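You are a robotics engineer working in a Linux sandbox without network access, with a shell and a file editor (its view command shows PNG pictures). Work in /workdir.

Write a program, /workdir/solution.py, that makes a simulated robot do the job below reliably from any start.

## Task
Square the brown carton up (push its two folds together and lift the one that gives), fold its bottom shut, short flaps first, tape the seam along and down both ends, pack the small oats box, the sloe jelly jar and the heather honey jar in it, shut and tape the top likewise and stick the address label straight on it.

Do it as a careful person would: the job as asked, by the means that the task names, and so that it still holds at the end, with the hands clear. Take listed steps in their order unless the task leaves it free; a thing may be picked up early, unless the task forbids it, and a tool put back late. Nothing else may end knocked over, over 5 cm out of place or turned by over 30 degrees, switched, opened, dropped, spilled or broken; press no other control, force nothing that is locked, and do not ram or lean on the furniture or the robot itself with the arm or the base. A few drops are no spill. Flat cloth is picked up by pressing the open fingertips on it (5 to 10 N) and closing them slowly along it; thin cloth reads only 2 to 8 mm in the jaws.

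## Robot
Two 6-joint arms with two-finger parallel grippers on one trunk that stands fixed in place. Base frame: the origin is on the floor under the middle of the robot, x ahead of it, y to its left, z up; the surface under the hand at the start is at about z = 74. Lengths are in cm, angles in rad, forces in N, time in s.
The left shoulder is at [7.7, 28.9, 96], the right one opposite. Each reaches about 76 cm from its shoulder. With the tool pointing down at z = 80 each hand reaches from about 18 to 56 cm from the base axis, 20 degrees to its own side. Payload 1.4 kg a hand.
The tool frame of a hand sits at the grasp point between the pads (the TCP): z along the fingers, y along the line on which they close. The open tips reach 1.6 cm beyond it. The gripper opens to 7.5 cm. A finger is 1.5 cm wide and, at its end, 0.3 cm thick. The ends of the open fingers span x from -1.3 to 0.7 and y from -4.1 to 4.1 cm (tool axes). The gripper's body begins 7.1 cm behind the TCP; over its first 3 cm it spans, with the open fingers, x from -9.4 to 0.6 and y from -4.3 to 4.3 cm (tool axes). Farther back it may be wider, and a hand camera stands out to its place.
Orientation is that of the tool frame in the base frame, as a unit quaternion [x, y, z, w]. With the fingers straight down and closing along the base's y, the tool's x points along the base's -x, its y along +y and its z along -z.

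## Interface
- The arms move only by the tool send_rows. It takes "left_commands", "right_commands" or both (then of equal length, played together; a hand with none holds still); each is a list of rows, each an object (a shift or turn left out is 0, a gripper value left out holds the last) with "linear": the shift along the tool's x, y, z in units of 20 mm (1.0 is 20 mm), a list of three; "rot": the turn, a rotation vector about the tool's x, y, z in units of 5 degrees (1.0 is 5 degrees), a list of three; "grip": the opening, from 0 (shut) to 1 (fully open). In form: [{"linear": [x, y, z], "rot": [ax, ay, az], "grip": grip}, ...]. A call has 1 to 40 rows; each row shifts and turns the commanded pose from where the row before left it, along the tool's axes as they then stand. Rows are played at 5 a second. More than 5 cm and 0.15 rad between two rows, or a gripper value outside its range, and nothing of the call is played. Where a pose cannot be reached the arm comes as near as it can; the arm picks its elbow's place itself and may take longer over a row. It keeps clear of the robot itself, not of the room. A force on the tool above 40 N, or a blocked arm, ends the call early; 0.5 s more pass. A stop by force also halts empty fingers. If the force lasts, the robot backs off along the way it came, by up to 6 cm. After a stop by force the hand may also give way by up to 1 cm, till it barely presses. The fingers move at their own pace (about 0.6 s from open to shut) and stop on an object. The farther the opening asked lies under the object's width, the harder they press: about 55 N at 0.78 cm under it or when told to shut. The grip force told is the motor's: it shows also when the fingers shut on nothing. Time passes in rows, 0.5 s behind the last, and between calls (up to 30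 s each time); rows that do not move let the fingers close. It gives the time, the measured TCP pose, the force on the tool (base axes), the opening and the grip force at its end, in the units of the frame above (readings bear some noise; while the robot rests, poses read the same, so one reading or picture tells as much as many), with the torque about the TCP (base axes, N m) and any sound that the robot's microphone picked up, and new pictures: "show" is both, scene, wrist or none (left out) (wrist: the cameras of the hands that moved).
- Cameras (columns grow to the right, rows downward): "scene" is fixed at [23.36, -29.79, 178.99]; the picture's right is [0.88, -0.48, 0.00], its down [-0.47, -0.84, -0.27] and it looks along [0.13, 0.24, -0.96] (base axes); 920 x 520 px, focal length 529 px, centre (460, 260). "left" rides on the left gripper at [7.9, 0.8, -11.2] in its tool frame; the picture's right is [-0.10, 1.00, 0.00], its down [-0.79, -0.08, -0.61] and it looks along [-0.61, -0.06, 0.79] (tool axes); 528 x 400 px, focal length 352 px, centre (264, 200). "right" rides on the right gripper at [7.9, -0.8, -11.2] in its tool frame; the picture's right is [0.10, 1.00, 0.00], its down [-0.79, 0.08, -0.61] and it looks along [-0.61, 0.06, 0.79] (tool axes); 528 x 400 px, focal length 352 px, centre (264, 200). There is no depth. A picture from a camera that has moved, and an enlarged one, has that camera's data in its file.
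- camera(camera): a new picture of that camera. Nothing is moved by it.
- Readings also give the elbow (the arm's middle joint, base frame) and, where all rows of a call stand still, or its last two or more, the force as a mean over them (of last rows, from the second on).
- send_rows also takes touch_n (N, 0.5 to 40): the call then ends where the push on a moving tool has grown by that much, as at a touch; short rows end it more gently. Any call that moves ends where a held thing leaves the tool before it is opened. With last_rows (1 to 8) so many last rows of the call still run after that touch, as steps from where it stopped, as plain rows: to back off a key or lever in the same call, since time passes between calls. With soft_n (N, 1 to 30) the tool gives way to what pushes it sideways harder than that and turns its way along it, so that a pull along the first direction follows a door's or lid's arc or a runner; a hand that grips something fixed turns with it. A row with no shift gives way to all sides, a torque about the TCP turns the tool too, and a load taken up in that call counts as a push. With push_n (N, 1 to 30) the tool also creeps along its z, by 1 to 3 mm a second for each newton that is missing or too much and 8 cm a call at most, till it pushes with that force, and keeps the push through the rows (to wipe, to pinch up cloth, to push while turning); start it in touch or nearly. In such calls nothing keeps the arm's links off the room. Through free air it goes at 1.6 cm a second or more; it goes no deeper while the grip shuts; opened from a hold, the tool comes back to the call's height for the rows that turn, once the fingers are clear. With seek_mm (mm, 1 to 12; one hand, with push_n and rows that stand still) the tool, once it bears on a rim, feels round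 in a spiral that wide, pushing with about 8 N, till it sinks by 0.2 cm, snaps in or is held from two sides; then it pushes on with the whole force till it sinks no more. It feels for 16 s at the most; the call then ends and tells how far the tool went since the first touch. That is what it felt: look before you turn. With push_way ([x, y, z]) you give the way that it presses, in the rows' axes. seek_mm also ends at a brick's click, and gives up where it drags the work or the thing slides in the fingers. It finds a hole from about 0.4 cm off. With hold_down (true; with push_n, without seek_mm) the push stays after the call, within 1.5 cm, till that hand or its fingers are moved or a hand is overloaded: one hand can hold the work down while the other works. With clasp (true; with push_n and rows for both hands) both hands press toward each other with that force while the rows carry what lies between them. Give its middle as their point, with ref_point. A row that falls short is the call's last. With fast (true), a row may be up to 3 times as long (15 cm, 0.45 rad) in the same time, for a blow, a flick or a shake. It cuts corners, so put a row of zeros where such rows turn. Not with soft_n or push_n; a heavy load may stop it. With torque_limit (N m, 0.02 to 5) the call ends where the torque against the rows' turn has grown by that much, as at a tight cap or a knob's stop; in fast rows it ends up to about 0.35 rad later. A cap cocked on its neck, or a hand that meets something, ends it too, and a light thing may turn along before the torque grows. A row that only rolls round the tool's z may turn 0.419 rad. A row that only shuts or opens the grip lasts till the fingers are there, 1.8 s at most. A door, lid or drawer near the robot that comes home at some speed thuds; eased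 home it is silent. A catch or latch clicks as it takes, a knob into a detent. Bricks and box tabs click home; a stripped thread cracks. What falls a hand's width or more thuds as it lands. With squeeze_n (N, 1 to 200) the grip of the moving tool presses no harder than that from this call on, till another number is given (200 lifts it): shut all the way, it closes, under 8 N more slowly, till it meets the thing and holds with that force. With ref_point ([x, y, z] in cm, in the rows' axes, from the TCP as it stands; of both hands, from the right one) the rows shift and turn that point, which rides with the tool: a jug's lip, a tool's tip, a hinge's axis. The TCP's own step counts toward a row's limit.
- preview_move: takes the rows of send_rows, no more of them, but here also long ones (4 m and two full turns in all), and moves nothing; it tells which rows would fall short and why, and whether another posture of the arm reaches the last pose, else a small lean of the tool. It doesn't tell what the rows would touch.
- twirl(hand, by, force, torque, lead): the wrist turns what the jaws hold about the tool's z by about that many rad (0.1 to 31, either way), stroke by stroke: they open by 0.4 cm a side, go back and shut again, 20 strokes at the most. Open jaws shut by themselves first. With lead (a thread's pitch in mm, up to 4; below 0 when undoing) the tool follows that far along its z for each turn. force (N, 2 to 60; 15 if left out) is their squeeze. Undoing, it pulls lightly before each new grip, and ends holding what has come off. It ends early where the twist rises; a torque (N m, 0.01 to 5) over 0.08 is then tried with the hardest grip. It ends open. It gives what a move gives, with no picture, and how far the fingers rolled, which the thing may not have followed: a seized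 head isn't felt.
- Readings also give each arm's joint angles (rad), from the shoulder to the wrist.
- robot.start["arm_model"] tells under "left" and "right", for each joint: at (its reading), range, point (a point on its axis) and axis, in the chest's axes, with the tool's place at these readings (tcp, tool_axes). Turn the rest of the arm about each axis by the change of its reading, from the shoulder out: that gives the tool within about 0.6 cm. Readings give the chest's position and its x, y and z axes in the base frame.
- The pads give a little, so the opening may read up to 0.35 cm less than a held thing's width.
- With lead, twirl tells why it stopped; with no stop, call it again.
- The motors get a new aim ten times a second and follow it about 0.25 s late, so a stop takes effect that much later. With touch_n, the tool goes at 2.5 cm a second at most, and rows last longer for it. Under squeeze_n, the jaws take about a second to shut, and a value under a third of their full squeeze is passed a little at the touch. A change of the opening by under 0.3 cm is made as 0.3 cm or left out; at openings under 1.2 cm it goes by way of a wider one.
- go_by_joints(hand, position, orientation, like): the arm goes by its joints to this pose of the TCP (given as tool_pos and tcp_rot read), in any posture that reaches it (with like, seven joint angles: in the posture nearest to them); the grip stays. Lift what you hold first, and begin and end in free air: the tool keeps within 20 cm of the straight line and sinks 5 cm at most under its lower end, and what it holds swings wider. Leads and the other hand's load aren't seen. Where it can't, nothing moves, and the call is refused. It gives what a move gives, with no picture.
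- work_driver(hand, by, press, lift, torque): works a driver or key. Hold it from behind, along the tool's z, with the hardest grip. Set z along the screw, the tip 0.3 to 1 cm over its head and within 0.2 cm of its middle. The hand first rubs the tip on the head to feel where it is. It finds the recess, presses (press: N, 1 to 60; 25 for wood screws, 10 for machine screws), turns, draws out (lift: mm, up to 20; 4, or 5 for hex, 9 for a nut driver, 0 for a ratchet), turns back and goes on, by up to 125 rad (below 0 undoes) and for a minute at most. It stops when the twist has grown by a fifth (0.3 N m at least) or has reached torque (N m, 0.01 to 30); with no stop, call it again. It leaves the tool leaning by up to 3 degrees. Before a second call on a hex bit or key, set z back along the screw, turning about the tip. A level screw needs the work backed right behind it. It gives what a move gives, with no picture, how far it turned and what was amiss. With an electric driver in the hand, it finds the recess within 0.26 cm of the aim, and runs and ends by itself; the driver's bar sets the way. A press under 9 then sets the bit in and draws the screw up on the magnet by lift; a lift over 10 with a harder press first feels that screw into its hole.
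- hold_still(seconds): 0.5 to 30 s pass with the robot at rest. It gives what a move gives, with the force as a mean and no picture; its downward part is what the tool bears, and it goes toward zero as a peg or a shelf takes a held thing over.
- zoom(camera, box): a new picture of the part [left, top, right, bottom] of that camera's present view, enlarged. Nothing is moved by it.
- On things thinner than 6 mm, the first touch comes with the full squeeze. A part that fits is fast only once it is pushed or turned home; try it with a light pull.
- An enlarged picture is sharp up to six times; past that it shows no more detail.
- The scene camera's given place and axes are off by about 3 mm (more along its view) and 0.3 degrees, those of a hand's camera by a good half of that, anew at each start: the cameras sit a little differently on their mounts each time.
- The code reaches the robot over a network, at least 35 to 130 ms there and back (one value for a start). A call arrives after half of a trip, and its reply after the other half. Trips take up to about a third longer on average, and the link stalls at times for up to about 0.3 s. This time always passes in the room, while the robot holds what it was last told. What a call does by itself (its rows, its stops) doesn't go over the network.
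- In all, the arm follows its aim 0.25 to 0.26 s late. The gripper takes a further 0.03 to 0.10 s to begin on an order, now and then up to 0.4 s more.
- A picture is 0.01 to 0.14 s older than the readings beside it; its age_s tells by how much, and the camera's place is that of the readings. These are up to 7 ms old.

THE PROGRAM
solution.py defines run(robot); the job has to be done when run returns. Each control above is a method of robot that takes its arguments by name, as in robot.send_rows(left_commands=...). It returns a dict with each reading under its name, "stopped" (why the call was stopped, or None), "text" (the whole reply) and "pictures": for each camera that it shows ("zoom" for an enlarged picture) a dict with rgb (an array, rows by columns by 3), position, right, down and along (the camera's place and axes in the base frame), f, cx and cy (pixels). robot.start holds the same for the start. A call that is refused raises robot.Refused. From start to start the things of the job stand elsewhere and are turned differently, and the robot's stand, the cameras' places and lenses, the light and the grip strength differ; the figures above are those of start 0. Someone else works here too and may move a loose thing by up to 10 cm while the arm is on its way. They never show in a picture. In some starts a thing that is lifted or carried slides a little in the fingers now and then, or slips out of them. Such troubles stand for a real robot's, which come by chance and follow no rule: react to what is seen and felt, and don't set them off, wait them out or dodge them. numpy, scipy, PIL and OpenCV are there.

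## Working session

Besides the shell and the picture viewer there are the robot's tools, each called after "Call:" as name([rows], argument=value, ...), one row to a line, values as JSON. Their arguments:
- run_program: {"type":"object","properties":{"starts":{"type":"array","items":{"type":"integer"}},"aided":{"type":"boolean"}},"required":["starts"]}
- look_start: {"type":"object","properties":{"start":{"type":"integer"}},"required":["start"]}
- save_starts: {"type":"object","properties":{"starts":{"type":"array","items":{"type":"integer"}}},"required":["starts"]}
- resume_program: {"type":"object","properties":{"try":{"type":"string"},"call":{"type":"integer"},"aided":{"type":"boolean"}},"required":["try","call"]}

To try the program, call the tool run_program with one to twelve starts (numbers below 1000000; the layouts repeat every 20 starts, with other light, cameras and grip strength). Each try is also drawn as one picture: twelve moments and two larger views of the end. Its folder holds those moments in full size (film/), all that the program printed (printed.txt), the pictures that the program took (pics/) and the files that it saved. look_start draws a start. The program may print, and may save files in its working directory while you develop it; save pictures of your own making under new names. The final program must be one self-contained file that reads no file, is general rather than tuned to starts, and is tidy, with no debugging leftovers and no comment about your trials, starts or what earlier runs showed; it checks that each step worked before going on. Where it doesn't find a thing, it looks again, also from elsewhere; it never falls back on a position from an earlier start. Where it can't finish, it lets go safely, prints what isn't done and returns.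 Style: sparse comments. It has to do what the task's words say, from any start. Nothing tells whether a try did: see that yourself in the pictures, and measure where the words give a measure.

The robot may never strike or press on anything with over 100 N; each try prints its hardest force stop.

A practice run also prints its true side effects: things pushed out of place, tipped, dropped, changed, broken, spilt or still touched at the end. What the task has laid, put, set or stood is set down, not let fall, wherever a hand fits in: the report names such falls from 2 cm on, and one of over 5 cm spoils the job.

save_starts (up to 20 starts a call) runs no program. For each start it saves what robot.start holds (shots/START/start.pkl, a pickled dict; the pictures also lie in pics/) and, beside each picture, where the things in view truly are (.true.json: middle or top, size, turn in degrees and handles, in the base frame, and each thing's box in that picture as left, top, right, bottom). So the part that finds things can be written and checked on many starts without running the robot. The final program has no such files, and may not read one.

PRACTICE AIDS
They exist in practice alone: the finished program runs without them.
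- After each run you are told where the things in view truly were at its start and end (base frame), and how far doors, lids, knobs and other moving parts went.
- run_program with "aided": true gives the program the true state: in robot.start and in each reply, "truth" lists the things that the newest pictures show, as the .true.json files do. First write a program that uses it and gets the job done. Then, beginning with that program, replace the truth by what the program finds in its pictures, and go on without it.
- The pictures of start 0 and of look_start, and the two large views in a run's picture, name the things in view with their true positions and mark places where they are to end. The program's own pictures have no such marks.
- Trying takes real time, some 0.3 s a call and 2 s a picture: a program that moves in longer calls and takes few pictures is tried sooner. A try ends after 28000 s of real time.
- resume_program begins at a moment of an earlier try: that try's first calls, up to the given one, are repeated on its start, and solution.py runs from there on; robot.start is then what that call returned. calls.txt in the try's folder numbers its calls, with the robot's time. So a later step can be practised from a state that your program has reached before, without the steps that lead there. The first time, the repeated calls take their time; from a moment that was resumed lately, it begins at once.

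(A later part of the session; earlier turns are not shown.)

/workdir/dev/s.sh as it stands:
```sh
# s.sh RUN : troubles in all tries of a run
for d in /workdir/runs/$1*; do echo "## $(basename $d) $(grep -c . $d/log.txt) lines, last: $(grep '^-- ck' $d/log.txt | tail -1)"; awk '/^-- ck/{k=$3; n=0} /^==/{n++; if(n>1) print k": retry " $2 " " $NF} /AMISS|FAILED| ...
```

Call:
run_program(starts=[60,61,64,65,67,68,69,71,72,73,75,76], aided=true)

```text
start 60: the program ran to its end; ended at 834 s after 579 calls; force stops 0; side effects: none; picture: runs/125_start60/film.png
truly, at the start (base frame, cm): brown carton middle [39.6, -16.6, 74.2], turned -102.0 degrees; small oats box middle [27.4, 16.5, 75.8], turned 49.0 degrees; brown carton inside top [35.2, -15.6, 81.8], turned -102.0 degrees; sloe jelly jar middle [29.7, 4.3, 77.1], turned 36.0 degrees; heather honey jar middle [37.1, 23.5, 77.1], turned -93.0 degrees; address label middle [51.0, 15.4, 81.5], turned -59.0 degrees; brown carton left bottom flap middle [32.0, -11.3, 74.8], turned to 0.0 degrees (shut 90.0, open 0.0); brown carton front bottom flap middle [30.9, -14.6, 74.2], turned to 0.0 degrees (shut 90.0, open 0.0); brown carton left wall middle [40.3, -13.1, 74.8], turned to 2.0 degrees (shut 90.0, open 0.0); brown carton left top flap middle [48.6, -15.0, 74.8], turned to 0.0 degrees (shut 90.0, open 0.0); brown carton back bottom flap middle [27.7, -29.3, 75.1], turned to 0.0 degrees (shut 90.0, open 0.0); brown carton front top flap middle [48.2, -18.5, 74.2], turned to 0.0 degrees (shut 90.0, open 0.0); label feeder middle [53.2, 16.7, 77.7], turned -59.0 degrees; brown carton back wall middle [36.3, -31.2, 75.1], turned to 178.0 degrees (shut 90.0, open 0.0); brown carton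 back top flap middle [45.0, -33.1, 75.1], turned to 0.0 degrees (shut 90.0, open 0.0)
truly, at the end (base frame, cm): brown carton middle [25.0, 9.9, 79.2], turned 83.0 degrees; small oats box middle [36.2, 7.4, 76.4], turned -96.0 degrees; brown carton inside top [32.7, 9.0, 74.8], turned 83.0 degrees; heather honey jar middle [29.7, 9.8, 77.4], turned -175.0 degrees; address label middle [51.0, 15.4, 81.5], turned -59.0 degrees; brown carton front top flap middle [27.3, 9.6, 87.4], turned to 37.0 degrees (shut 90.0, open 0.0); brown carton right top flap middle [33.5, 16.2, 83.9], turned to 90.0 degrees (shut 90.0, open 0.0); brown carton right wall middle [34.1, 20.0, 79.2], turned to 90.5 degrees (shut 90.0, open 0.0); brown carton back top flap middle [37.9, 8.2, 87.3], turned to 39.1 degrees (shut 90.0, open 0.0); brown carton left top flap middle [31.8, 1.6, 84.1], turned to 86.5 degrees (shut 90.0, open 0.0); brown carton right bottom flap middle [33.5, 16.2, 74.5], turned to 89.7 degrees (shut 90.0, open 0.0); brown carton left wall middle [31.3, -2.2, 79.2], turned to 90.5 degrees (shut 90.0, open 0.0); brown carton back wall middle [40.3, 7.9, 79.2], turned to 89.5 degrees (shut 90.0, open 0.0); brown carton back bottom flap middle [36.5, 8.3, 74.2], turned to 90.0 degrees (shut 90.0, open 0.0); label feeder middle [53.2, 16.7, 77.7], turned -59.0 degrees
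truly, parts that move: brown carton left bottom flap turns from 90 (shut) to 0 (open) degrees: 0 at the start, -0.7 to 170.5 on the way, 89.7 at the end; brown carton front bottom flap turns from 90 (shut) to 0 (open) degrees: 0 at the start, -1.1 to 90.4 on the way, 90 at the end; brown carton left wall turns from 90 (shut) to 0 (open) degrees: 2 at the start, 2 to 135 on the way, 90.5 at the end; brown carton left top flap turns from 90 (shut) to 0 (open) degrees: 0 at the start, -52.5 to 111.9 on the way, 86.5 at the end; brown carton back bottom flap turns from 90 (shut) to 0 (open) degrees: 0 at the start, -7.1 to 90.4 on the way, 90 at the end; brown carton front top flap turns from 90 (shut) to 0 (open) degrees: 0 at the start, -21.7 to 68 on the way, 37 at the end; brown carton back wall turns from 90 (shut) to 0 (open) degrees: 178 at the start, 45 to 178 on the way, 89.5 at the end; brown carton back top flap turns from 90 (shut) to 0 (open) degrees: 0 at the start, -23.5 to 90.3 on the way, 39.1 at the end
FAILED 16 fold and tape the top's long flaps a way was out of reach

start 61: the program ran to its end; ended at 247 s after 137 calls; force stops 0; side effects: none; picture: runs/125_start61/film.png
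truly, at the start (base frame, cm): brown carton middle [40.1, -21.4, 74.2], turned -64.0 degrees; small oats box middle [34.3, -2.8, 75.8], turned 89.0 degrees; brown carton inside top [36.1, -23.3, 81.8], turned -64.0 degrees; sloe jelly jar middle [27.0, 19.0, 77.1], turned 145.0 degrees; heather honey jar middle [26.5, 9.5, 77.1], turned -51.0 degrees; address label middle [44.1, 1.3, 81.5], turned -84.0 degrees; label feeder middle [46.7, 1.6, 77.7], turned -84.0 degrees; brown carton left bottom flap middle [30.9, -21.9, 74.8], turned to 0.0 degrees (shut 90.0, open 0.0); brown carton front bottom flap middle [32.1, -25.3, 74.2], turned to 0.0 degrees (shut 90.0, open 0.0); brown carton left wall middle [38.5, -18.2, 74.8], turned to 2.0 degrees (shut 90.0, open 0.0); brown carton left top flap middle [46.2, -14.6, 74.8], turned to 0.0 degrees (shut 90.0, open 0.0); brown carton front top flap middle [48.1, -17.6, 74.2], turned to 0.0 degrees (shut 90.0, open 0.0); brown carton back bottom flap middle [38.6, -38.8, 75.1], turned to 0.0 degrees (shut 90.0, open 0.0); brown carton back wall middle [46.6, -34.9, 75.1], turned to 178.0 degrees (shut 90.0, open 0.0); brown carton right bottom flap middle [40.4, -41.8, 74.4], turned to -0.0 degrees (shut 90.0, open 0.0); brown carton right wall middle [48.1, -38.1, 74.4], turned to 2.0 degrees (shut 90.0, open 0.0)
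truly, at the end (base frame, cm): brown carton middle [24.7, -27.8, 86.6], turned -59.0 degrees; small oats box middle [36.7, 14.4, 75.8], turned -160.0 degrees; brown carton inside top [31.3, -23.9, 91.1], turned -59.0 degrees; sloe jelly jar middle [27.0, 19.0, 77.1], turned 145.0 degrees; heather honey jar middle [26.5, 9.5, 77.1], turned -51.0 degrees; address label middle [44.1, 1.3, 81.5], turned -84.0 degrees; brown carton front bottom flap middle [24.6, -27.9, 95.5], turned to -2.7 degrees (shut 90.0, open 0.0); brown carton left bottom flap middle [26.5, -20.0, 95.1], turned to 6.9 degrees (shut 90.0, open 0.0); brown carton right bottom flap middle [37.8, -38.8, 95.1], turned to 0.0 degrees (shut 90.0, open 0.0); brown carton back bottom flap middle [39.8, -30.5, 95.5], turned to -1.2 degrees (shut 90.0, open 0.0); brown carton left wall middle [26.6, -19.6, 86.6], turned to 47.7 degrees (shut 90.0, open 0.0); brown carton right wall middle [37.9, -38.8, 86.6], turned to 47.7 degrees (shut 90.0, open 0.0); brown carton back wall middle [39.7, -30.6, 86.6], turned to 132.3 degrees (shut 90.0, open 0.0); brown carton front top flap middle [24.7, -27.8, 77.8], turned to 0.2 degrees (shut 90.0, open 0.0); brown carton left top flap middle [26.6, -19.5, 78.2], turned to -0.8 degrees (shut 90.0, open 0.0); brown carton right top flap middle [37.8, -38.8, 78.2], turned to -0.2 degrees (shut 90.0, open 0.0)
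truly, parts that move: brown carton left bottom flap turns from 90 (shut) to 0 (open) degrees: 0 at the start, 0 to 11.8 on the way, 6.9 at the end; brown carton front bottom flap turns from 90 (shut) to 0 (open) degrees: 0 at the start, -14.5 to 0.6 on the way, -2.7 at the end; brown carton left wall turns from 90 (shut) to 0 (open) degrees: 2 at the start, 2 to 87.2 on the way, 47.7 at the end; brown carton left top flap turns from 90 (shut) to 0 (open) degrees: 0 at the start, -1.4 to 0 on the way, -0.8 at the end; brown carton front top flap turns from 90 (shut) to 0 (open) degrees: 0 at the start, -0.8 to 2 on the way, 0.2 at the end; brown carton back bottom flap turns from 90 (shut) to 0 (open) degrees: 0 at the start, -9.3 to 8.7 on the way, -1.2 at the end; brown carton back wall turns from 90 (shut) to 0 (open) degrees: 178 at the start, 92.8 to 178 on the way, 132.3 at the end; brown carton right bottom flap turns from 90 (shut) to 0 (open) degrees: -0 at the start, -4.7 to 10.8 on the way, 0 at the end
FAILED 4 square it a way was out of reach

start 64: the program ran to its end; ended at 204 s after 154 calls; force stops 1, the hardest at 40 N; side effects: none; picture: runs/125_start64/film.png
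truly, at the start (base frame, cm): brown carton middle [38.0, -22.9, 74.2], turned -79.0 degrees; small oats box middle [22.5, 12.3, 75.8], turned -65.0 degrees; brown carton inside top [33.6, -23.7, 81.8], turned -79.0 degrees; sloe jelly jar middle [34.3, 1.7, 77.1], turned 156.0 degrees; heather honey jar middle [20.8, -5.6, 77.1], turned -68.0 degrees; address label middle [48.3, 9.3, 81.5], turned -104.0 degrees; brown carton front bottom flap middle [29.3, -24.5, 74.2], turned to 0.0 degrees (shut 90.0, open 0.0); brown carton left bottom flap middle [29.0, -21.0, 74.8], turned to 0.0 degrees (shut 90.0, open 0.0); brown carton left wall middle [37.3, -19.4, 74.8], turned to 2.0 degrees (shut 90.0, open 0.0); brown carton back bottom flap middle [32.1, -39.3, 75.1], turned to 0.0 degrees (shut 90.0, open 0.0); brown carton back wall middle [40.8, -37.6, 75.1], turned to 178.0 degrees (shut 90.0, open 0.0); brown carton right bottom flap middle [33.1, -42.6, 74.4], turned to -0.0 degrees (shut 90.0, open 0.0); brown carton right wall middle [41.5, -41.1, 74.4], turned to 2.0 degrees (shut 90.0, open 0.0); brown carton left top flap middle [45.7, -17.8, 74.8], turned to 0.0 degrees (shut 90.0, open 0.0); brown carton front top flap middle [46.7, -21.2, 74.2], turned to 0.0 degrees (shut 90.0, open 0.0); brown carton back top flap middle [49.5, -35.9, 75.1], turned to 0.0 degrees (shut 90.0, open 0.0)
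truly, at the end (base frame, cm): brown carton middle [31.9, -23.8, 74.2], turned -113.0 degrees; small oats box middle [32.3, 19.3, 75.8], turned 19.0 degrees; brown carton inside top [27.8, -22.0, 81.9], turned -113.0 degrees; sloe jelly jar middle [42.1, 27.0, 77.1], turned -159.0 degrees; heather honey jar middle [25.0, 26.6, 77.1], turned -68.0 degrees; address label middle [48.3, 9.3, 81.5], turned -104.0 degrees; brown carton right wall middle [24.6, -40.8, 74.5], turned to 2.2 degrees (shut 90.0, open 0.0); brown carton back wall middle [26.0, -37.6, 75.1], turned to 177.8 degrees (shut 90.0, open 0.0); brown carton right bottom flap middle [16.8, -37.5, 74.5], turned to -0.1 degrees (shut 90.0, open 0.0); brown carton right top flap middle [32.4, -44.1, 74.5], turned to 0.1 degrees (shut 90.0, open 0.0); brown carton back bottom flap middle [17.8, -34.1, 75.1], turned to 0.5 degrees (shut 90.0, open 0.0); brown carton back top flap middle [34.1, -41.1, 75.1], turned to 0.1 degrees (shut 90.0, open 0.0); brown carton left bottom flap middle [25.4, -17.2, 74.9], turned to 0.0 degrees (shut 90.0, open 0.0); red tape gun middle [41.0, -61.4, 76.9], turned 31.0 degrees; brown carton front bottom flap middle [23.7, -20.3, 74.2], turned to 0.2 degrees (shut 90.0, open 0.0); brown carton front top flap middle [40.0, -27.3, 74.2], turned to 0.4 degrees (shut 90.0, open 0.0)
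truly, parts that move: brown carton front bottom flap turns from 90 (shut) to 0 (open) degrees: 0 at the start, 0 to 0.2 on the way, 0.2 at the end; brown carton left bottom flap turns from 90 (shut) to 0 (open) degrees: 0 at the start, 0 to 0 on the way, 0 at the end; brown carton left wall turns from 90 (shut) to 0 (open) degrees: 2 at the start, 2 to 2.2 on the way, 2.2 at the end; brown carton back bottom flap turns from 90 (shut) to 0 (open) degrees: 0 at the start, 0 to 0.6 on the way, 0.5 at the end; brown carton back wall turns from 90 (shut) to 0 (open) degrees: 178 at the start, 177.8 to 178 on the way, 177.8 at the end; brown carton right bottom flap turns from 90 (shut) to 0 (open) degrees: -0 at the start, -0.2 to -0 on the way, -0.1 at the end; brown carton right wall turns from 90 (shut) to 0 (open) degrees: 2 at the start, 2 to 2.2 on the way, 2.2 at the end; brown carton left top flap turns from 90 (shut) to 0 (open) degrees: 0 at the start, 0 to 0 on the way, 0 at the end
FAILED 2 open the carton stopped in row 2 (right hand): the force on the tool passed its limit at 40 N (the readings are from after the stop); the commanded pose is now the measured one

start 65: the program ran to its end; ended at 1038 s after 726 calls; force stops 0; side effects: none; picture: runs/125_start65/film.png
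truly, at the start (base frame, cm): brown carton middle [26.2, -29.3, 74.2], turned -81.0 degrees; small oats box middle [33.4, -0.5, 75.8], turned -38.0 degrees; sloe jelly jar middle [21.3, 6.8, 77.1], turned -121.0 degrees; heather honey jar middle [33.5, 17.6, 77.1], turned -169.0 degrees; address label middle [51.1, 2.1, 81.5], turned -78.0 degrees; brown carton back wall middle [28.7, -44.1, 75.1], turned to 178.0 degrees (shut 90.0, open 0.0); brown carton back top flap middle [37.4, -42.7, 75.1], turned to 0.0 degrees (shut 90.0, open 0.0); brown carton front top flap middle [35.0, -27.9, 74.2], turned to 0.0 degrees (shut 90.0, open 0.0); brown carton left wall middle [25.7, -25.9, 74.8], turned to 2.0 degrees (shut 90.0, open 0.0); brown carton left top flap middle [34.0, -24.5, 74.8], turned to 0.0 degrees (shut 90.0, open 0.0); brown carton back bottom flap middle [19.9, -45.6, 75.1], turned to 0.0 degrees (shut 90.0, open 0.0); brown carton left bottom flap middle [17.3, -27.2, 74.8], turned to 0.0 degrees (shut 90.0, open 0.0); label feeder middle [53.6, 2.6, 77.7], turned -78.0 degrees; carton leaflet middle [63.5, -31.6, 87.3], turned -90.0 degrees; red tape gun middle [39.6, -64.5, 76.9], turned 15.0 degrees
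truly, at the end (base frame, cm): brown carton middle [44.2, -12.8, 79.2], turned -80.0 degrees; address label middle [34.1, -14.7, 84.5], turned -171.0 degrees; brown carton right top flap middle [37.9, -21.7, 83.8], turned to 91.8 degrees (shut 90.0, open 0.0); brown carton right wall middle [38.7, -25.5, 79.2], turned to 88.1 degrees (shut 90.0, open 0.0); brown carton back top flap middle [32.9, -15.4, 84.3], turned to 90.3 degrees (shut 90.0, open 0.0); brown carton back wall middle [29.2, -16.1, 79.2], turned to 91.9 degrees (shut 90.0, open 0.0); brown carton left top flap middle [35.5, -7.2, 83.9], turned to 89.9 degrees (shut 90.0, open 0.0); brown carton front top flap middle [40.4, -13.5, 84.3], turned to 90.2 degrees (shut 90.0, open 0.0); brown carton left wall middle [34.6, -3.5, 79.2], turned to 88.1 degrees (shut 90.0, open 0.0); red tape gun middle [39.6, -65.1, 76.9], turned 15.0 degrees; carton leaflet middle [63.5, -31.6, 87.3], turned -90.0 degrees; label feeder middle [53.6, 2.6, 77.7], turned -78.0 degrees
truly, parts that move: brown carton back wall turns from 90 (shut) to 0 (open) degrees: 178 at the start, 45 to 178 on the way, 91.9 at the end; brown carton back top flap turns from 90 (shut) to 0 (open) degrees: 0 at the start, -21.3 to 90.3 on the way, 90.3 at the end; brown carton front top flap turns from 90 (shut) to 0 (open) degrees: 0 at the start, -19.4 to 90.3 on the way, 90.2 at the end; brown carton left wall turns from 90 (shut) to 0 (open) degrees: 2 at the start, 2 to 135 on the way, 88.1 at the end; brown carton left top flap turns from 90 (shut) to 0 (open) degrees: 0 at the start, -50.2 to 111.9 on the way, 89.9 at the end; brown carton back bottom flap turns from 90 (shut) to 0 (open) degrees: 0 at the start, -17.7 to 90.4 on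 the way, 90 at the end; brown carton left bottom flap turns from 90 (shut) to 0 (open) degrees: 0 at the start, -3.1 to 172 on the way, 89.7 at the end; brown carton front bottom flap turns from 90 (shut) to 0 (open) degrees: 0 at the start, -19.6 to 90.4 on the way, 90 at the end
reached 20

start 67: the program ran to its end; ended at 179 s after 146 calls; force stops 0; side effects: parcel front bottom is still touched; picture: runs/125_start67/film.png
truly, at the start (base frame, cm): brown carton middle [38.3, -16.7, 74.2], turned -110.0 degrees; small oats box middle [46.3, 27.3, 75.8], turned 80.0 degrees; brown carton inside top [34.1, -15.2, 81.8], turned -110.0 degrees; sloe jelly jar middle [28.2, 15.1, 77.1], turned -118.0 degrees; heather honey jar middle [23.0, 27.1, 77.1], turned 69.0 degrees; address label middle [45.1, 9.6, 81.5], turned -124.0 degrees; label feeder middle [47.3, 8.1, 77.7], turned -124.0 degrees; brown carton left bottom flap middle [31.5, -10.5, 74.8], turned to 0.0 degrees (shut 90.0, open 0.0); brown carton front bottom flap middle [29.9, -13.7, 74.2], turned to 0.0 degrees (shut 90.0, open 0.0); brown carton left wall middle [39.5, -13.4, 74.8], turned to 2.0 degrees (shut 90.0, open 0.0); brown carton back bottom flap middle [24.8, -27.8, 75.1], turned to 0.0 degrees (shut 90.0, open 0.0); brown carton back wall middle [33.2, -30.8, 75.1], turned to 178.0 degrees (shut 90.0, open 0.0); brown carton left top flap middle [47.5, -16.3, 74.8], turned to 0.0 degrees (shut 90.0, open 0.0); brown carton front top flap middle [46.6, -19.7, 74.2], turned to 0.0 degrees (shut 90.0, open 0.0); brown carton back top flap middle [41.6, -33.8, 75.1], turned to 0.0 degrees (shut 90.0, open 0.0)
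truly, at the end (base frame, cm): brown carton middle [24.0, -17.4, 81.0], turned -85.0 degrees; small oats box middle [46.3, 27.3, 75.8], turned 80.0 degrees; brown carton inside top [24.1, -17.9, 89.8], turned -85.0 degrees; sloe jelly jar middle [28.2, 15.1, 77.1], turned -118.0 degrees; heather honey jar middle [31.0, 24.7, 77.1], turned 49.0 degrees; address label middle [45.1, 9.6, 81.5], turned -124.0 degrees; brown carton back bottom flap middle [24.1, -24.9, 97.1], turned to -1.1 degrees (shut 90.0, open 0.0); brown carton right bottom flap middle [21.5, -32.7, 90.3], turned to 0.1 degrees (shut 90.0, open 0.0); brown carton back wall middle [31.6, -23.9, 92.5], turned to 115.9 degrees (shut 90.0, open 0.0); brown carton left bottom flap middle [19.6, -10.4, 91.8], turned to -0.7 degrees (shut 90.0, open 0.0); brown carton front bottom flap middle [16.4, -18.3, 85.5], turned to 1.2 degrees (shut 90.0, open 0.0); brown carton right wall middle [28.8, -31.8, 86.1], turned to 64.1 degrees (shut 90.0, open 0.0); brown carton left wall middle [26.8, -9.5, 87.5], turned to 64.1 degrees (shut 90.0, open 0.0); brown carton back top flap middle [39.2, -23.0, 88.0], turned to 0.0 degrees (shut 90.0, open 0.0); brown carton right top flap middle [36.1, -30.8, 81.8], turned to 0.6 degrees (shut 90.0, open 0.0); brown carton left top flap middle [34.1, -8.6, 83.2], turned to -0.7 degrees (shut 90.0, open 0.0)
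truly, parts that move: brown carton left bottom flap turns from 90 (shut) to 0 (open) degrees: 0 at the start, -4.2 to 0 on the way, -0.7 at the end; brown carton front bottom flap turns from 90 (shut) to 0 (open) degrees: 0 at the start, 0 to 4.9 on the way, 1.2 at the end; brown carton left wall turns from 90 (shut) to 0 (open) degrees: 2 at the start, 2 to 123.1 on the way, 64.1 at the end; brown carton back bottom flap turns from 90 (shut) to 0 (open) degrees: 0 at the start, -8.6 to 7.7 on the way, -1.1 at the end; brown carton back wall turns from 90 (shut) to 0 (open) degrees: 178 at the start, 56.9 to 178 on the way, 115.9 at the end; brown carton left top flap turns from 90 (shut) to 0 (open) degrees: 0 at the start, -0.7 to 1.4 on the way, -0.7 at the end; brown carton front top flap turns from 90 (shut) to 0 (open) degrees: 0 at the start, 0 to 2.1 on the way, 1.4 at the end; brown carton back top flap turns from 90 (shut) to 0 (open) degrees: 0 at the start, 0 to 0 on the way, 0 at the end
FAILED 3 stand it up the carton is not where or as it should be

start 68: the program ran to its end; ended at 1046 s after 690 calls; force stops 0; side effects: none; picture: runs/125_start68/film.png
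truly, at the start (base frame, cm): small oats box middle [49.9, -3.3, 75.8], turned 52.0 degrees; brown carton inside top [38.6, -23.3, 81.8], turned -76.0 degrees; sloe jelly jar middle [31.3, 8.4, 77.1], turned -130.0 degrees; heather honey jar middle [43.7, 8.4, 77.1], turned -165.0 degrees; address label middle [59.7, 12.2, 81.5], turned -55.0 degrees; brown carton left bottom flap middle [33.8, -20.9, 74.8], turned to 0.0 degrees (shut 90.0, open 0.0); brown carton front bottom flap middle [34.3, -24.4, 74.2], turned to 0.0 degrees (shut 90.0, open 0.0); brown carton left wall middle [42.0, -18.8, 74.8], turned to 2.0 degrees (shut 90.0, open 0.0); brown carton back bottom flap middle [38.0, -38.9, 75.1], turned to 0.0 degrees (shut 90.0, open 0.0); brown carton back wall middle [46.6, -36.7, 75.1], turned to 178.0 degrees (shut 90.0, open 0.0); brown carton left top flap middle [50.2, -16.7, 74.8], turned to 0.0 degrees (shut 90.0, open 0.0); brown carton front top flap middle [51.5, -20.0, 74.2], turned to 0.0 degrees (shut 90.0, open 0.0); brown carton back top flap middle [55.2, -34.5, 75.1], turned to 0.0 degrees (shut 90.0, open 0.0)
truly, at the end (base frame, cm): brown carton middle [45.7, -12.3, 79.2], turned -84.0 degrees; address label middle [35.6, -14.0, 84.5], turned -170.0 degrees; brown carton right top flap middle [38.7, -20.7, 83.9], turned to 90.0 degrees (shut 90.0, open 0.0); brown carton right wall middle [39.2, -24.5, 79.2], turned to 87.8 degrees (shut 90.0, open 0.0); brown carton back top flap middle [34.2, -14.0, 84.3], turned to 90.3 degrees (shut 90.0, open 0.0); brown carton back wall middle [30.4, -14.5, 79.2], turned to 92.2 degrees (shut 90.0, open 0.0); brown carton left top flap middle [37.4, -6.0, 83.9], turned to 89.9 degrees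 (shut 90.0, open 0.0); brown carton front top flap middle [41.9, -12.7, 84.3], turned to 90.2 degrees (shut 90.0, open 0.0); brown carton left wall middle [36.8, -2.2, 79.2], turned to 87.8 degrees (shut 90.0, open 0.0)
truly, parts that move: brown carton left bottom flap turns from 90 (shut) to 0 (open) degrees: 0 at the start, -0.3 to 171.9 on the way, 89.7 at the end; brown carton front bottom flap turns from 90 (shut) to 0 (open) degrees: 0 at the start, -1.1 to 90.3 on the way, 90 at the end; brown carton left wall turns from 90 (shut) to 0 (open) degrees: 2 at the start, 2 to 135 on the way, 87.8 at the end; brown carton back bottom flap turns from 90 (shut) to 0 (open) degrees: 0 at the start, -5.6 to 90.4 on the way, 90 at the end; brown carton back wall turns from 90 (shut) to 0 (open) degrees: 178 at the start, 45 to 178 on the way, 92.2 at the end; brown carton left top flap turns from 90 (shut) to 0 (open) degrees: 0 at the start, -50.9 to 111.9 on the way, 89.9 at the end; brown carton front top flap turns from 90 (shut) to 0 (open) degrees: 0 at the start, -18.7 to 90.3 on the way, 90.2 at the end; brown carton back top flap turns from 90 (shut) to 0 (open) degrees: 0 at the start, -22.6 to 90.3 on the way, 90.3 at the end
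reached 20

start 69: the program ran to its end; ended at 359 s after 289 calls; force stops 0; side effects: none; picture: runs/125_start69/film.png
truly, at the start (base frame, cm): brown carton middle [43.7, -22.5, 74.2], turned -68.0 degrees; small oats box middle [35.0, 12.3, 75.8], turned 74.0 degrees; brown carton inside top [39.6, -24.2, 81.8], turned -68.0 degrees; sloe jelly jar middle [29.6, -1.8, 77.1], turned -122.0 degrees; heather honey jar middle [41.3, 0.0, 77.1], turned -61.0 degrees; address label middle [55.3, 7.7, 81.5], turned -96.0 degrees; brown carton left bottom flap middle [34.5, -22.5, 74.8], turned to 0.0 degrees (shut 90.0, open 0.0); brown carton front bottom flap middle [35.5, -25.9, 74.2], turned to 0.0 degrees (shut 90.0, open 0.0); brown carton left wall middle [42.4, -19.3, 74.8], turned to 2.0 degrees (shut 90.0, open 0.0); brown carton left top flap middle [50.3, -16.1, 74.8], turned to 0.0 degrees (shut 90.0, open 0.0); brown carton back bottom flap middle [41.1, -39.7, 75.1], turned to 0.0 degrees (shut 90.0, open 0.0); brown carton front top flap middle [51.9, -19.2, 74.2], turned to 0.0 degrees (shut 90.0, open 0.0); brown carton back wall middle [49.4, -36.4, 75.1], turned to 178.0 degrees (shut 90.0, open 0.0); brown carton back top flap middle [57.6, -33.1, 75.1], turned to 0.0 degrees (shut 90.0, open 0.0); label feeder middle [57.9, 7.4, 77.7], turned -96.0 degrees
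truly, at the end (base frame, cm): brown carton middle [46.6, -11.9, 74.2], turned -102.0 degrees; small oats box middle [33.9, 21.8, 75.8], turned 161.0 degrees; sloe jelly jar middle [31.3, 11.8, 77.1], turned -102.0 degrees; heather honey jar middle [43.6, 11.9, 77.1], turned -36.0 degrees; address label middle [55.3, 7.7, 81.5], turned -96.0 degrees; brown carton back bottom flap middle [39.2, -11.1, 86.5], turned to 52.5 degrees (shut 90.0, open 0.0); brown carton right bottom flap middle [40.4, -18.5, 82.0], turned to 90.2 degrees (shut 90.0, open 0.0); brown carton right wall middle [44.2, -23.2, 81.9], turned to 87.4 degrees (shut 90.0, open 0.0); brown carton back wall middle [46.4, -12.6, 89.5], turned to 92.6 degrees (shut 90.0, open 0.0); brown carton left bottom flap middle [43.4, -4.1, 81.7], turned to 90.0 degrees (shut 90.0, open 0.0); brown carton front bottom flap middle [37.9, -10.1, 74.3], turned to 1.2 degrees (shut 90.0, open 0.0); brown carton right top flap middle [52.5, -24.9, 81.8], turned to 0.3 degrees (shut 90.0, open 0.0); brown carton left wall middle [48.8, -1.3, 81.9], turned to 87.4 degrees (shut 90.0, open 0.0); brown carton back top flap middle [55.1, -14.4, 89.4], turned to 1.4 degrees (shut 90.0, open 0.0)
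truly, parts that move: brown carton left bottom flap turns from 90 (shut) to 0 (open) degrees: 0 at the start, -0.6 to 172 on the way, 90 at the end; brown carton front bottom flap turns from 90 (shut) to 0 (open) degrees: 0 at the start, -16.6 to 44.6 on the way, 1.2 at the end; brown carton left wall turns from 90 (shut) to 0 (open) degrees: 2 at the start, 2 to 135 on the way, 87.4 at the end; brown carton left top flap turns from 90 (shut) to 0 (open) degrees: 0 at the start, -1.4 to 0 on the way, -1.1 at the end; brown carton back bottom flap turns from 90 (shut) to 0 (open) degrees: 0 at the start, -9.7 to 90.5 on the way, 52.5 at the end; brown carton front top flap turns from 90 (shut) to 0 (open) degrees: 0 at the start, -6.4 to 12 on the way, 1.1 at the end; brown carton back wall turns from 90 (shut) to 0 (open) degrees: 178 at the start, 45 to 178 on the way, 92.6 at the end; brown carton back top flap turns from 90 (shut) to 0 (open) degrees: 0 at the start, 0 to 6.5 on the way, 1.4 at the end
FAILED 6 fold and tape the bottom's long flaps the carton is not where or as it should be

start 71: the program ran to its end; ended at 541 s after 405 calls; force stops 0; side effects: none; picture: runs/125_start71/film.png
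truly, at the start (base frame, cm): brown carton middle [34.8, -8.5, 74.2], turned -86.0 degrees; small oats box middle [41.6, 27.5, 75.8], turned 144.0 degrees; brown carton inside top [30.3, -8.9, 81.8], turned -86.0 degrees; sloe jelly jar middle [34.0, 12.8, 77.1], turned -140.0 degrees; heather honey jar middle [44.4, 17.5, 77.1], turned 138.0 degrees; address label middle [56.8, 24.7, 81.5], turned -103.0 degrees; brown carton left wall middle [34.5, -5.0, 74.8], turned to 2.0 degrees (shut 90.0, open 0.0); brown carton front bottom flap middle [25.9, -9.2, 74.2], turned to 0.0 degrees (shut 90.0, open 0.0); brown carton left bottom flap middle [26.1, -5.7, 74.8], turned to 0.0 degrees (shut 90.0, open 0.0); brown carton back wall middle [35.9, -23.5, 75.1], turned to 178.0 degrees (shut 90.0, open 0.0); brown carton back bottom flap middle [27.1, -24.2, 75.1], turned to 0.0 degrees (shut 90.0, open 0.0); brown carton left top flap middle [43.0, -4.4, 74.8], turned to 0.0 degrees (shut 90.0, open 0.0); brown carton front top flap middle [43.7, -7.9, 74.2], turned to 0.0 degrees (shut 90.0, open 0.0); brown carton back top flap middle [44.8, -22.8, 75.1], turned to 0.0 degrees (shut 90.0, open 0.0); label feeder middle [59.4, 24.1, 77.7], turned -103.0 degrees; red tape gun middle [43.7, -40.9, 76.9], turned 12.0 degrees
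truly, at the end (base frame, cm): brown carton middle [38.4, -2.6, 86.6], turned -117.0 degrees; small oats box middle [35.8, 24.5, 75.8], turned -180.0 degrees; brown carton inside top [45.2, -6.2, 91.1], turned -117.0 degrees; sloe jelly jar middle [28.7, 14.5, 77.1], turned -150.0 degrees; heather honey jar middle [46.1, 31.9, 77.1], turned -62.0 degrees; address label middle [56.8, 24.7, 81.5], turned -103.0 degrees; brown carton right wall middle [39.9, -16.3, 86.6], turned to 87.9 degrees (shut 90.0, open 0.0); brown carton right bottom flap middle [41.8, -13.0, 91.4], turned to 88.5 degrees (shut 90.0, open 0.0); brown carton front bottom flap middle [39.4, -3.2, 95.3], turned to 17.7 degrees (shut 90.0, open 0.0); red tape gun middle [42.8, -40.0, 76.9], turned 33.0 degrees; brown carton right top flap middle [39.9, -16.3, 78.2], turned to 0.2 degrees (shut 90.0, open 0.0); brown carton left bottom flap middle [48.3, 0.2, 91.5], turned to 87.1 degrees (shut 90.0, open 0.0); brown carton back bottom flap middle [49.3, -8.9, 94.3], turned to 47.3 degrees (shut 90.0, open 0.0); brown carton left wall middle [50.2, 3.5, 86.6], turned to 87.9 degrees (shut 90.0, open 0.0); brown carton back wall middle [51.8, -10.2, 86.6], turned to 92.1 degrees (shut 90.0, open 0.0); brown carton front top flap middle [38.4, -2.6, 77.8], turned to -0.1 degrees (shut 90.0, open 0.0)
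truly, parts that move: brown carton left wall turns from 90 (shut) to 0 (open) degrees: 2 at the start, 2 to 135 on the way, 87.9 at the end; brown carton front bottom flap turns from 90 (shut) to 0 (open) degrees: 0 at the start, -12.9 to 43.3 on the way, 17.7 at the end; brown carton left bottom flap turns from 90 (shut) to 0 (open) degrees: 0 at the start, -2.4 to 165.2 on the way, 87.1 at the end; brown carton back wall turns from 90 (shut) to 0 (open) degrees: 178 at the start, 45 to 178 on the way, 92.1 at the end; brown carton back bottom flap turns from 90 (shut) to 0 (open) degrees: 0 at the start, -7.3 to 91 on the way, 47.3 at the end; brown carton left top flap turns from 90 (shut) to 0 (open) degrees: 0 at the start, -1.4 to 11 on the way, -1.3 at the end; brown carton front top flap turns from 90 (shut) to 0 (open) degrees: 0 at the start, -5.4 to 2.3 on the way, -0.1 at the end; brown carton back top flap turns from 90 (shut) to 0 (open) degrees: 0 at the start, -1.1 to 5.8 on the way, 0.5 at the end
FAILED 6 fold and tape the bottom's long flaps it did not work

start 72: the program ran to its end; ended at 134 s after 80 calls; force stops 0; side effects: none; picture: runs/125_start72/film.png
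truly, at the start (base frame, cm): brown carton middle [49.4, -14.4, 74.2], turned -58.0 degrees; small oats box middle [70.7, 4.4, 75.8], turned -80.0 degrees; brown carton inside top [45.6, -16.7, 81.8], turned -58.0 degrees; sloe jelly jar middle [41.1, 7.0, 77.1], turned 58.0 degrees; heather honey jar middle [41.6, 19.0, 77.1], turned 121.0 degrees; address label middle [55.5, 17.2, 81.5], turned -78.0 degrees; brown carton left bottom flap middle [40.4, -15.9, 74.8], turned to 0.0 degrees (shut 90.0, open 0.0); brown carton front bottom flap middle [41.9, -19.0, 74.2], turned to 0.0 degrees (shut 90.0, open 0.0); brown carton left wall middle [47.6, -11.4, 74.8], turned to 2.0 degrees (shut 90.0, open 0.0); brown carton back bottom flap middle [49.8, -31.8, 75.1], turned to 0.0 degrees (shut 90.0, open 0.0); brown carton left top flap middle [54.8, -6.9, 74.8], turned to 0.0 degrees (shut 90.0, open 0.0); brown carton back wall middle [57.3, -27.1, 75.1], turned to 178.0 degrees (shut 90.0, open 0.0); brown carton front top flap middle [57.0, -9.7, 74.2], turned to 0.0 degrees (shut 90.0, open 0.0); brown carton back top flap middle [64.9, -22.4, 75.1], turned to 0.0 degrees (shut 90.0, open 0.0)
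truly, at the end (base frame, cm): small oats box middle [59.5, 5.1, 75.8], turned -79.0 degrees; brown carton inside top [45.6, -16.7, 81.8], turned -58.0 degrees; sloe jelly jar middle [38.3, 28.8, 77.1], turned 88.0 degrees; heather honey jar middle [41.6, 19.0, 77.1], turned 121.0 degrees; address label middle [55.3, 17.3, 81.5], turned -80.0 degrees; brown carton left wall middle [47.6, -11.4, 74.8], turned to 2.0 degrees (shut 90.0, open 0.0); label feeder middle [57.9, 17.8, 77.7], turned -80.0 degrees; brown carton left bottom flap middle [40.4, -15.9, 74.8], turned to 0.0 degrees (shut 90.0, open 0.0); brown carton back bottom flap middle [49.8, -31.8, 75.1], turned to 0.0 degrees (shut 90.0, open 0.0); brown carton left top flap middle [54.8, -6.9, 74.8], turned to 0.0 degrees (shut 90.0, open 0.0); brown carton right bottom flap middle [52.0, -34.5, 74.4], turned to -0.0 degrees (shut 90.0, open 0.0); brown carton front bottom flap middle [41.9, -19.0, 74.2], turned to 0.0 degrees (shut 90.0, open 0.0); brown carton front top flap middle [57.0, -9.7, 74.2], turned to 0.0 degrees (shut 90.0, open 0.0); red tape gun middle [59.1, -59.6, 76.9], turned 27.0 degrees; brown carton back wall middle [57.3, -27.1, 75.1], turned to 178.0 degrees (shut 90.0, open 0.0); brown carton back top flap middle [64.9, -22.4, 75.1], turned to 0.0 degrees (shut 90.0, open 0.0)
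truly, parts that move: brown carton left bottom flap turns from 90 (shut) to 0 (open) degrees: 0 at the start, 0 to 0 on the way, 0 at the end; brown carton front bottom flap turns from 90 (shut) to 0 (open) degrees: 0 at the start, 0 to 0 on the way, 0 at the end; brown carton left wall turns from 90 (shut) to 0 (open) degrees: 2 at the start, 2 to 2 on the way, 2 at the end; brown carton back bottom flap turns from 90 (shut) to 0 (open) degrees: 0 at the start, 0 to 0 on the way, 0 at the end; brown carton left top flap turns from 90 (shut) to 0 (open) degrees: 0 at the start, 0 to 0 on the way, 0 at the end; brown carton back wall turns from 90 (shut) to 0 (open) degrees: 178 at the start, 178 to 178 on the way, 178 at the end; brown carton front top flap turns from 90 (shut) to 0 (open) degrees: 0 at the start, 0 to 0 on the way, 0 at the end; brown carton back top flap turns from 90 (shut) to 0 (open) degrees: 0 at the start, 0 to 0 on the way, 0 at the end
FAILED 1 make room stopped in row 1 (left hand): the arm was blocked (hand on something outside); the commanded pose is now the measured one

start 73: the program ran to its end; ended at 1007 s after 699 calls; force stops 0; side effects: none; picture: runs/125_start73/film.png
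truly, at the start (base frame, cm): brown carton middle [39.5, -19.7, 74.2], turned -86.0 degrees; small oats box middle [33.7, 13.1, 75.8], turned -134.0 degrees; brown carton inside top [35.1, -20.0, 81.8], turned -86.0 degrees; sloe jelly jar middle [42.3, 0.0, 77.1], turned -162.0 degrees; heather honey jar middle [56.8, 4.0, 77.1], turned 83.0 degrees; address label middle [50.6, 17.5, 81.5], turned -91.0 degrees; brown carton left bottom flap middle [30.8, -16.8, 74.8], turned to 0.0 degrees (shut 90.0, open 0.0); brown carton front bottom flap middle [30.7, -20.3, 74.2], turned to 0.0 degrees (shut 90.0, open 0.0); brown carton left wall middle [39.3, -16.2, 74.8], turned to 2.0 degrees (shut 90.0, open 0.0); brown carton back bottom flap middle [31.6, -35.3, 75.1], turned to 0.0 degrees (shut 90.0, open 0.0); label feeder middle [53.2, 17.4, 77.7], turned -91.0 degrees; brown carton back wall middle [40.5, -34.7, 75.1], turned to 178.0 degrees (shut 90.0, open 0.0); brown carton left top flap middle [47.8, -15.7, 74.8], turned to 0.0 degrees (shut 90.0, open 0.0); brown carton front top flap middle [48.4, -19.2, 74.2], turned to 0.0 degrees (shut 90.0, open 0.0); brown carton back top flap middle [49.3, -34.1, 75.1], turned to 0.0 degrees (shut 90.0, open 0.0); carton leaflet middle [74.1, -27.2, 87.3], turned -85.0 degrees
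truly, at the end (base frame, cm): brown carton middle [46.8, -11.1, 79.2], turned -81.0 degrees; address label middle [36.4, -13.0, 84.5], turned -173.0 degrees; brown carton right top flap middle [40.2, -19.7, 83.8], turned to 91.8 degrees (shut 90.0, open 0.0); brown carton right wall middle [40.9, -23.5, 79.2], turned to 88.8 degrees (shut 90.0, open 0.0); brown carton back top flap middle [35.4, -13.1, 84.3], turned to 90.3 degrees (shut 90.0, open 0.0); brown carton back wall middle [31.6, -13.7, 79.2], turned to 91.2 degrees (shut 90.0, open 0.0); brown carton right bottom flap middle [40.2, -19.7, 74.5], turned to 89.7 degrees (shut 90.0, open 0.0); brown carton left top flap middle [38.1, -5.1, 83.9], turned to 90.0 degrees (shut 90.0, open 0.0); brown carton front top flap middle [43.0, -11.7, 84.3], turned to 90.2 degrees (shut 90.0, open 0.0); brown carton left wall middle [37.5, -1.3, 79.2], turned to 88.8 degrees (shut 90.0, open 0.0); red tape gun middle [44.5, -60.7, 76.9], turned 15.0 degrees; label feeder middle [53.2, 17.4, 77.7], turned -91.0 degrees
truly, parts that move: brown carton left bottom flap turns from 90 (shut) to 0 (open) degrees: 0 at the start, -1.2 to 170.6 on the way, 89.7 at the end; brown carton front bottom flap turns from 90 (shut) to 0 (open) degrees: 0 at the start, -3 to 90.4 on the way, 90 at the end; brown carton left wall turns from 90 (shut) to 0 (open) degrees: 2 at the start, 2 to 135 on the way, 88.8 at the end; brown carton back bottom flap turns from 90 (shut) to 0 (open) degrees: 0 at the start, -6.7 to 90.4 on the way, 90 at the end; brown carton back wall turns from 90 (shut) to 0 (open) degrees: 178 at the start, 45 to 178 on the way, 91.2 at the end; brown carton left top flap turns from 90 (shut) to 0 (open) degrees: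 0 at the start, -57.3 to 112 on the way, 90 at the end; brown carton front top flap turns from 90 (shut) to 0 (open) degrees: 0 at the start, -19.6 to 90.3 on the way, 90.2 at the end; brown carton back top flap turns from 90 (shut) to 0 (open) degrees: 0 at the start, -19.7 to 90.4 on the way, 90.3 at the end
reached 20

start 75: the program ran to its end; ended at 1050 s after 724 calls; force stops 0; side effects: none; picture: runs/125_start75/film.png
truly, at the start (base frame, cm): brown carton middle [51.4, -25.5, 74.2], turned -74.0 degrees; small oats box middle [51.7, 10.7, 75.8], turned -113.0 degrees; brown carton inside top [47.1, -26.7, 81.8], turned -74.0 degrees; sloe jelly jar middle [37.0, -4.3, 77.1], turned -154.0 degrees; heather honey jar middle [55.6, -8.4, 77.1], turned -164.0 degrees; address label middle [66.3, 4.3, 81.5], turned -84.0 degrees; brown carton left bottom flap middle [42.3, -24.4, 74.8], turned to 0.0 degrees (shut 90.0, open 0.0); brown carton front bottom flap middle [42.9, -27.9, 74.2], turned to 0.0 degrees (shut 90.0, open 0.0); brown carton left wall middle [50.5, -22.2, 74.8], turned to 2.0 degrees (shut 90.0, open 0.0); brown carton back bottom flap middle [46.9, -42.4, 75.1], turned to 0.0 degrees (shut 90.0, open 0.0); brown carton left top flap middle [58.7, -19.9, 74.8], turned to 0.0 degrees (shut 90.0, open 0.0); brown carton front top flap middle [60.0, -23.2, 74.2], turned to 0.0 degrees (shut 90.0, open 0.0); brown carton back wall middle [55.5, -40.0, 75.1], turned to 178.0 degrees (shut 90.0, open 0.0); brown carton back top flap middle [64.0, -37.6, 75.1], turned to 0.0 degrees (shut 90.0, open 0.0)
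truly, at the end (base frame, cm): brown carton middle [46.4, -10.7, 79.2], turned -79.0 degrees; address label middle [36.0, -13.2, 84.5], turned -171.0 degrees; brown carton right top flap middle [40.1, -19.7, 83.8], turned to 91.1 degrees (shut 90.0, open 0.0); brown carton right wall middle [40.9, -23.4, 79.2], turned to 87.4 degrees (shut 90.0, open 0.0); brown carton back top flap middle [35.1, -13.4, 84.3], turned to 90.3 degrees (shut 90.0, open 0.0); brown carton back wall middle [31.4, -14.1, 79.2], turned to 92.6 degrees (shut 90.0, open 0.0); brown carton left top flap middle [37.7, -5.1, 83.9], turned to 90.0 degrees (shut 90.0, open 0.0); brown carton front top flap middle [42.6, -11.4, 84.3], turned to 90.3 degrees (shut 90.0, open 0.0); brown carton back bottom flap middle [35.1, -13.4, 74.2], turned to 90.0 degrees (shut 90.0, open 0.0); brown carton left wall middle [36.8, -1.4, 79.2], turned to 87.4 degrees (shut 90.0, open 0.0); red tape gun middle [48.0, -61.1, 76.9], turned 20.0 degrees
truly, parts that move: brown carton left bottom flap turns from 90 (shut) to 0 (open) degrees: 0 at the start, -3.2 to 164 on the way, 89.7 at the end; brown carton front bottom flap turns from 90 (shut) to 0 (open) degrees: 0 at the start, -19.8 to 90.3 on the way, 90 at the end; brown carton left wall turns from 90 (shut) to 0 (open) degrees: 2 at the start, 2 to 135 on the way, 87.4 at the end; brown carton back bottom flap turns from 90 (shut) to 0 (open) degrees: 0 at the start, -15.4 to 90.3 on the way, 90 at the end; brown carton left top flap turns from 90 (shut) to 0 (open) degrees: 0 at the start, -53.6 to 112.1 on the way, 90 at the end; brown carton front top flap turns from 90 (shut) to 0 (open) degrees: 0 at the start, -20.3 to 90.3 on the way, 90.3 at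 the end; brown carton back wall turns from 90 (shut) to 0 (open) degrees: 178 at the start, 45 to 178 on the way, 92.6 at the end; brown carton back top flap turns from 90 (shut) to 0 (open) degrees: 0 at the start, -24.6 to 90.3 on the way, 90.3 at the end
reached 20

start 76: the program ran to its end; ended at 1050 s after 722 calls; force stops 1, the hardest at 40 N; side effects: parcel on the floor; picture: runs/125_start76/film.png
truly, at the start (base frame, cm): brown carton middle [49.9, -21.6, 74.2], turned -79.0 degrees; small oats box middle [58.2, -1.9, 75.8], turned 45.0 degrees; brown carton inside top [45.5, -22.4, 81.8], turned -79.0 degrees; sloe jelly jar middle [40.9, 16.3, 77.1], turned -86.0 degrees; heather honey jar middle [48.8, 9.4, 77.1], turned 41.0 degrees; address label middle [60.5, 15.1, 81.5], turned -83.0 degrees; brown carton left bottom flap middle [40.9, -19.8, 74.8], turned to 0.0 degrees (shut 90.0, open 0.0); brown carton front bottom flap middle [41.2, -23.3, 74.2], turned to 0.0 degrees (shut 90.0, open 0.0); brown carton left wall middle [49.2, -18.1, 74.8], turned to 2.0 degrees (shut 90.0, open 0.0); brown carton back bottom flap middle [44.1, -38.0, 75.1], turned to 0.0 degrees (shut 90.0, open 0.0); brown carton back wall middle [52.8, -36.3, 75.1], turned to 178.0 degrees (shut 90.0, open 0.0); brown carton left top flap middle [57.5, -16.5, 74.8], turned to 0.0 degrees (shut 90.0, open 0.0); brown carton front top flap middle [58.6, -19.9, 74.2], turned to 0.0 degrees (shut 90.0, open 0.0); brown carton back top flap middle [61.5, -34.6, 75.1], turned to 0.0 degrees (shut 90.0, open 0.0)
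truly, at the end (base frame, cm): brown carton inside top [34.4, 19.7, 12.2], turned 57.0 degrees; address label middle [60.5, 15.1, 81.5], turned -83.0 degrees; red tape gun middle [55.5, -59.5, 76.9], turned 26.0 degrees
truly, parts that move: brown carton left bottom flap turns from 90 (shut) to 0 (open) degrees: 0 at the start, -0.1 to 165.5 on the way, 89.7 at the end; brown carton front bottom flap turns from 90 (shut) to 0 (open) degrees: 0 at the start, -1.5 to 90.3 on the way, 90 at the end; brown carton left wall turns from 90 (shut) to 0 (open) degrees: 2 at the start, 2 to 135 on the way, 88.1 at the end; brown carton back bottom flap turns from 90 (shut) to 0 (open) degrees: 0 at the start, -9.3 to 90.3 on the way, 90 at the end; brown carton back wall turns from 90 (shut) to 0 (open) degrees: 178 at the start, 45 to 178 on the way, 91.9 at the end; brown carton left top flap turns from 90 (shut) to 0 (open) degrees: 0 at the start, -50.7 to 112 on the way, 90 at the end; brown carton front top flap turns from 90 (shut) to 0 (open) degrees: 0 at the start, -21.1 to 90.4 on the way, 90.3 at the end; brown carton back top flap turns from 90 (shut) to 0 (open) degrees: 0 at the start, -11.7 to 90.3 on the way, 45 at the end
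FAILED 16 fold and tape the top's long flaps the carton is not where or as it should be
```

```bash
cd /workdir/dev; N=7 W=135 ./s.sh 125
```

```text
## 125_start60 282 lines, last: -- ck 16 call 453 real 926
10: ! tight way 0.6 ('left', 'stand:0.8') ('right', 'b(44,-23):2.5')
12: ! tight way 0.3 ('left', 'reach:1.4')
13: ! tight way 0.6 ('left', 'b(31,3):1.0')
16: ! tight way 1.2 ('left', 'stand:-0.8')
16: wide search 0.54352015 0.13387745368997708
16: retry shut_long t757
16: ! stop 764.7 out of reach ["left hand out of reach, approached as far as the arm can: row 6 (row 6: BODY; short by 0.5 cm and 0.017
## 125_start61 67 lines, last: -- ck 4 call 94 real 186
4: ! stop 159.4 stopped in row 8 (left hand): the held thing left the tool; the commanded pose is now the measured one []
4: AMISS stopped in row 8 (left hand): the held thing left the tool; the commanded pose is now the measured o
4: retry square t166
4: wide search 0.7586726 0.1098712510560314
4: ! tight way 0.2 ('left', 'stand:-0.2') ('right', 'j3:3.0')
4: ! stop 195.7 stopped in row 11 (left hand): the held thing left the tool; the commanded pose is now the measured one []
4: AMISS stopped in row 11 (left hand): the held thing left the tool; the commanded pose is now the measured 
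## 125_start64 71 lines, last: -- ck 2 call 83 real 124
2: retry open_up t155
2: wide search 0.82608694 0.09908303255224109
2: retry open_up t186
2: ! stop 198.6 stopped in row 2 (right hand): the force on the tool passed its limit at 40 N (the readings are from after the []
2: AMISS stopped in row 2 (right hand): the force on the tool passed its limit at 40 N (the readings are from
2:FAILED stopped in row 2 (right hand): the force on the tool passed its limit at 40 N (the readings are from after the stop); the comm
## 125_start65 327 lines, last: -- ck 19 call 690 real 1468
5: retry shut_short t232
5: ! tight way 0.8 ('right', 'other:1.1')
12: ! tight way 0.5 ('left', 'reach:1.5')
13: ! tight way 0.5 ('left', 'reach:1.5')
14: ! tight way 0.5 ('left', 'reach:1.5')
15: ! tight way 0.2 ('left', 'reach:1.8')
16: ! tight way 1.2 ('left', 'stand:-0.2')
## 125_start67 59 lines, last: -- ck 3 call 80 real 154
3: ! stop 144.2 out of reach ['right hand out of reach, approached as far as the arm can: row 14 (row 14: the arm would meet the other 
3: ! stop 146.6 out of reach ['right hand out of reach, approached as far as the arm can: row 1 (row 1: the arm would meet the other ar
3: wide search 0.27712956 0.2339589585943107
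3: AMISS the carton is not where or as it should be
3: retry raise_tube t159
3: wide search 0.26156121 0.2579273192234178
3: AMISS the carton is not where or as it should be
## 125_start68 313 lines, last: -- ck 19 call 653 real 1505
1: ! tight way 0.1 ('left', 'reach:1.9')
3: ! tight way 0.1 ('right', 'self:1.6')
6: ! tight way 0.3 ('right', 'reach:1.2')
6: ! tight way 0.2 ('right', 'reach:0.8')
8: ! tight way 0.3 ('right', 'reach:1.2')
10: ! tight way 1.0 ('left', 'stand:0.8') ('right', 'b(43,-23):2.5')
12: ! tight way 0.6 ('left', 'reach:1.4')
## 125_start69 113 lines, last: -- ck 6 call 202 real 337
6: AMISS a long flap is not down
6: retry shut_long t304
6: wide search 0.26307616 0.21910633412358418
6: AMISS the carton is not where or as it should be
6: retry shut_long t349
6: wide search 0.21301319 0.19212267957452767
6: AMISS the carton is not where or as it should be
## 125_start71 165 lines, last: -- ck 6 call 239 real 404
4: ! stop 223.5 stopped in row 10 (left hand): the held thing left the tool; the commanded pose is now the measured one []
4: AMISS stopped in row 10 (left hand): the held thing left the tool; the commanded pose is now the measured 
4: retry square t228
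4: wide search 0.8074724 0.08048860228674963
6: retry shut_long t416
6: AMISS a long flap is not down
6: retry shut_long t431
## 125_start72 42 lines, last: -- ck 1 call 23 real 88
0: ! tight way 0.0 ('left', 'stand:2.0') ('right', 'b(75,-20):3.1')
1: ! stop 88.2 stopped in row 14 (left hand): the arm was blocked (hand on something outside); the commanded pose is now the []
1: AMISS stopped in row 14 (left hand): the arm was blocked (hand on something outside); the commanded pose i
1: retry prepare t96
1: retry prepare t112
1: ! stop 128.9 stopped in row 1 (left hand): the arm was blocked (hand on something outside); the commanded pose is now the m []
1: AMISS stopped in row 1 (left hand): the arm was blocked (hand on something outside); the commanded pose is
## 125_start73 318 lines, last: -- ck 19 call 662 real 1401
1: ! tight way 0.3 ('left', 'b(50,16):1.7')
1: ! tight way 0.7 ('left', 'reach:1.3')
12: ! tight way 0.2 ('left', 'reach:1.3')
13: ! tight way 0.3 ('left', 'b(27,-10):0.2')
13: ! tight way 0.7 ('left', 'reach:1.3')
14: ! tight way 0.7 ('left', 'reach:1.3')
14: ! tight way 0.0 ('left', 'reach:1.3')
## 125_start75 324 lines, last: -- ck 19 call 687 real 1487
5: retry shut_short t223
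7: ! tight way 0.4 ('left', 'stand:1.4') ('right', 'reach:0.2')
7: ! tight way 0.3 ('left', 'stand:1.6') ('right', 'reach:0.1')
12: ! tight way 0.5 ('left', 'reach:1.2')
13: ! tight way 0.8 ('left', 'reach:1.2')
14: ! tight way 0.8 ('left', 'reach:1.0')
16: ! tight way 1.2 ('left', 'stand:0.7')
## 125_start76 316 lines, last: -- ck 16 call 596 real 1264
1: retry prepare t77
1: ! tight way 0.5 ('left', 'reach:1.5')
3: ! stop 175.7 stopped in row 6 (right hand): the held thing left the tool; the commanded pose is now the measured one []
3: AMISS stopped in row 6 (right hand): the held thing left the tool; the commanded pose is now the measured 
3: retry raise_tube t184
6: AMISS a long flap is not down
6: retry shut_long t348
```

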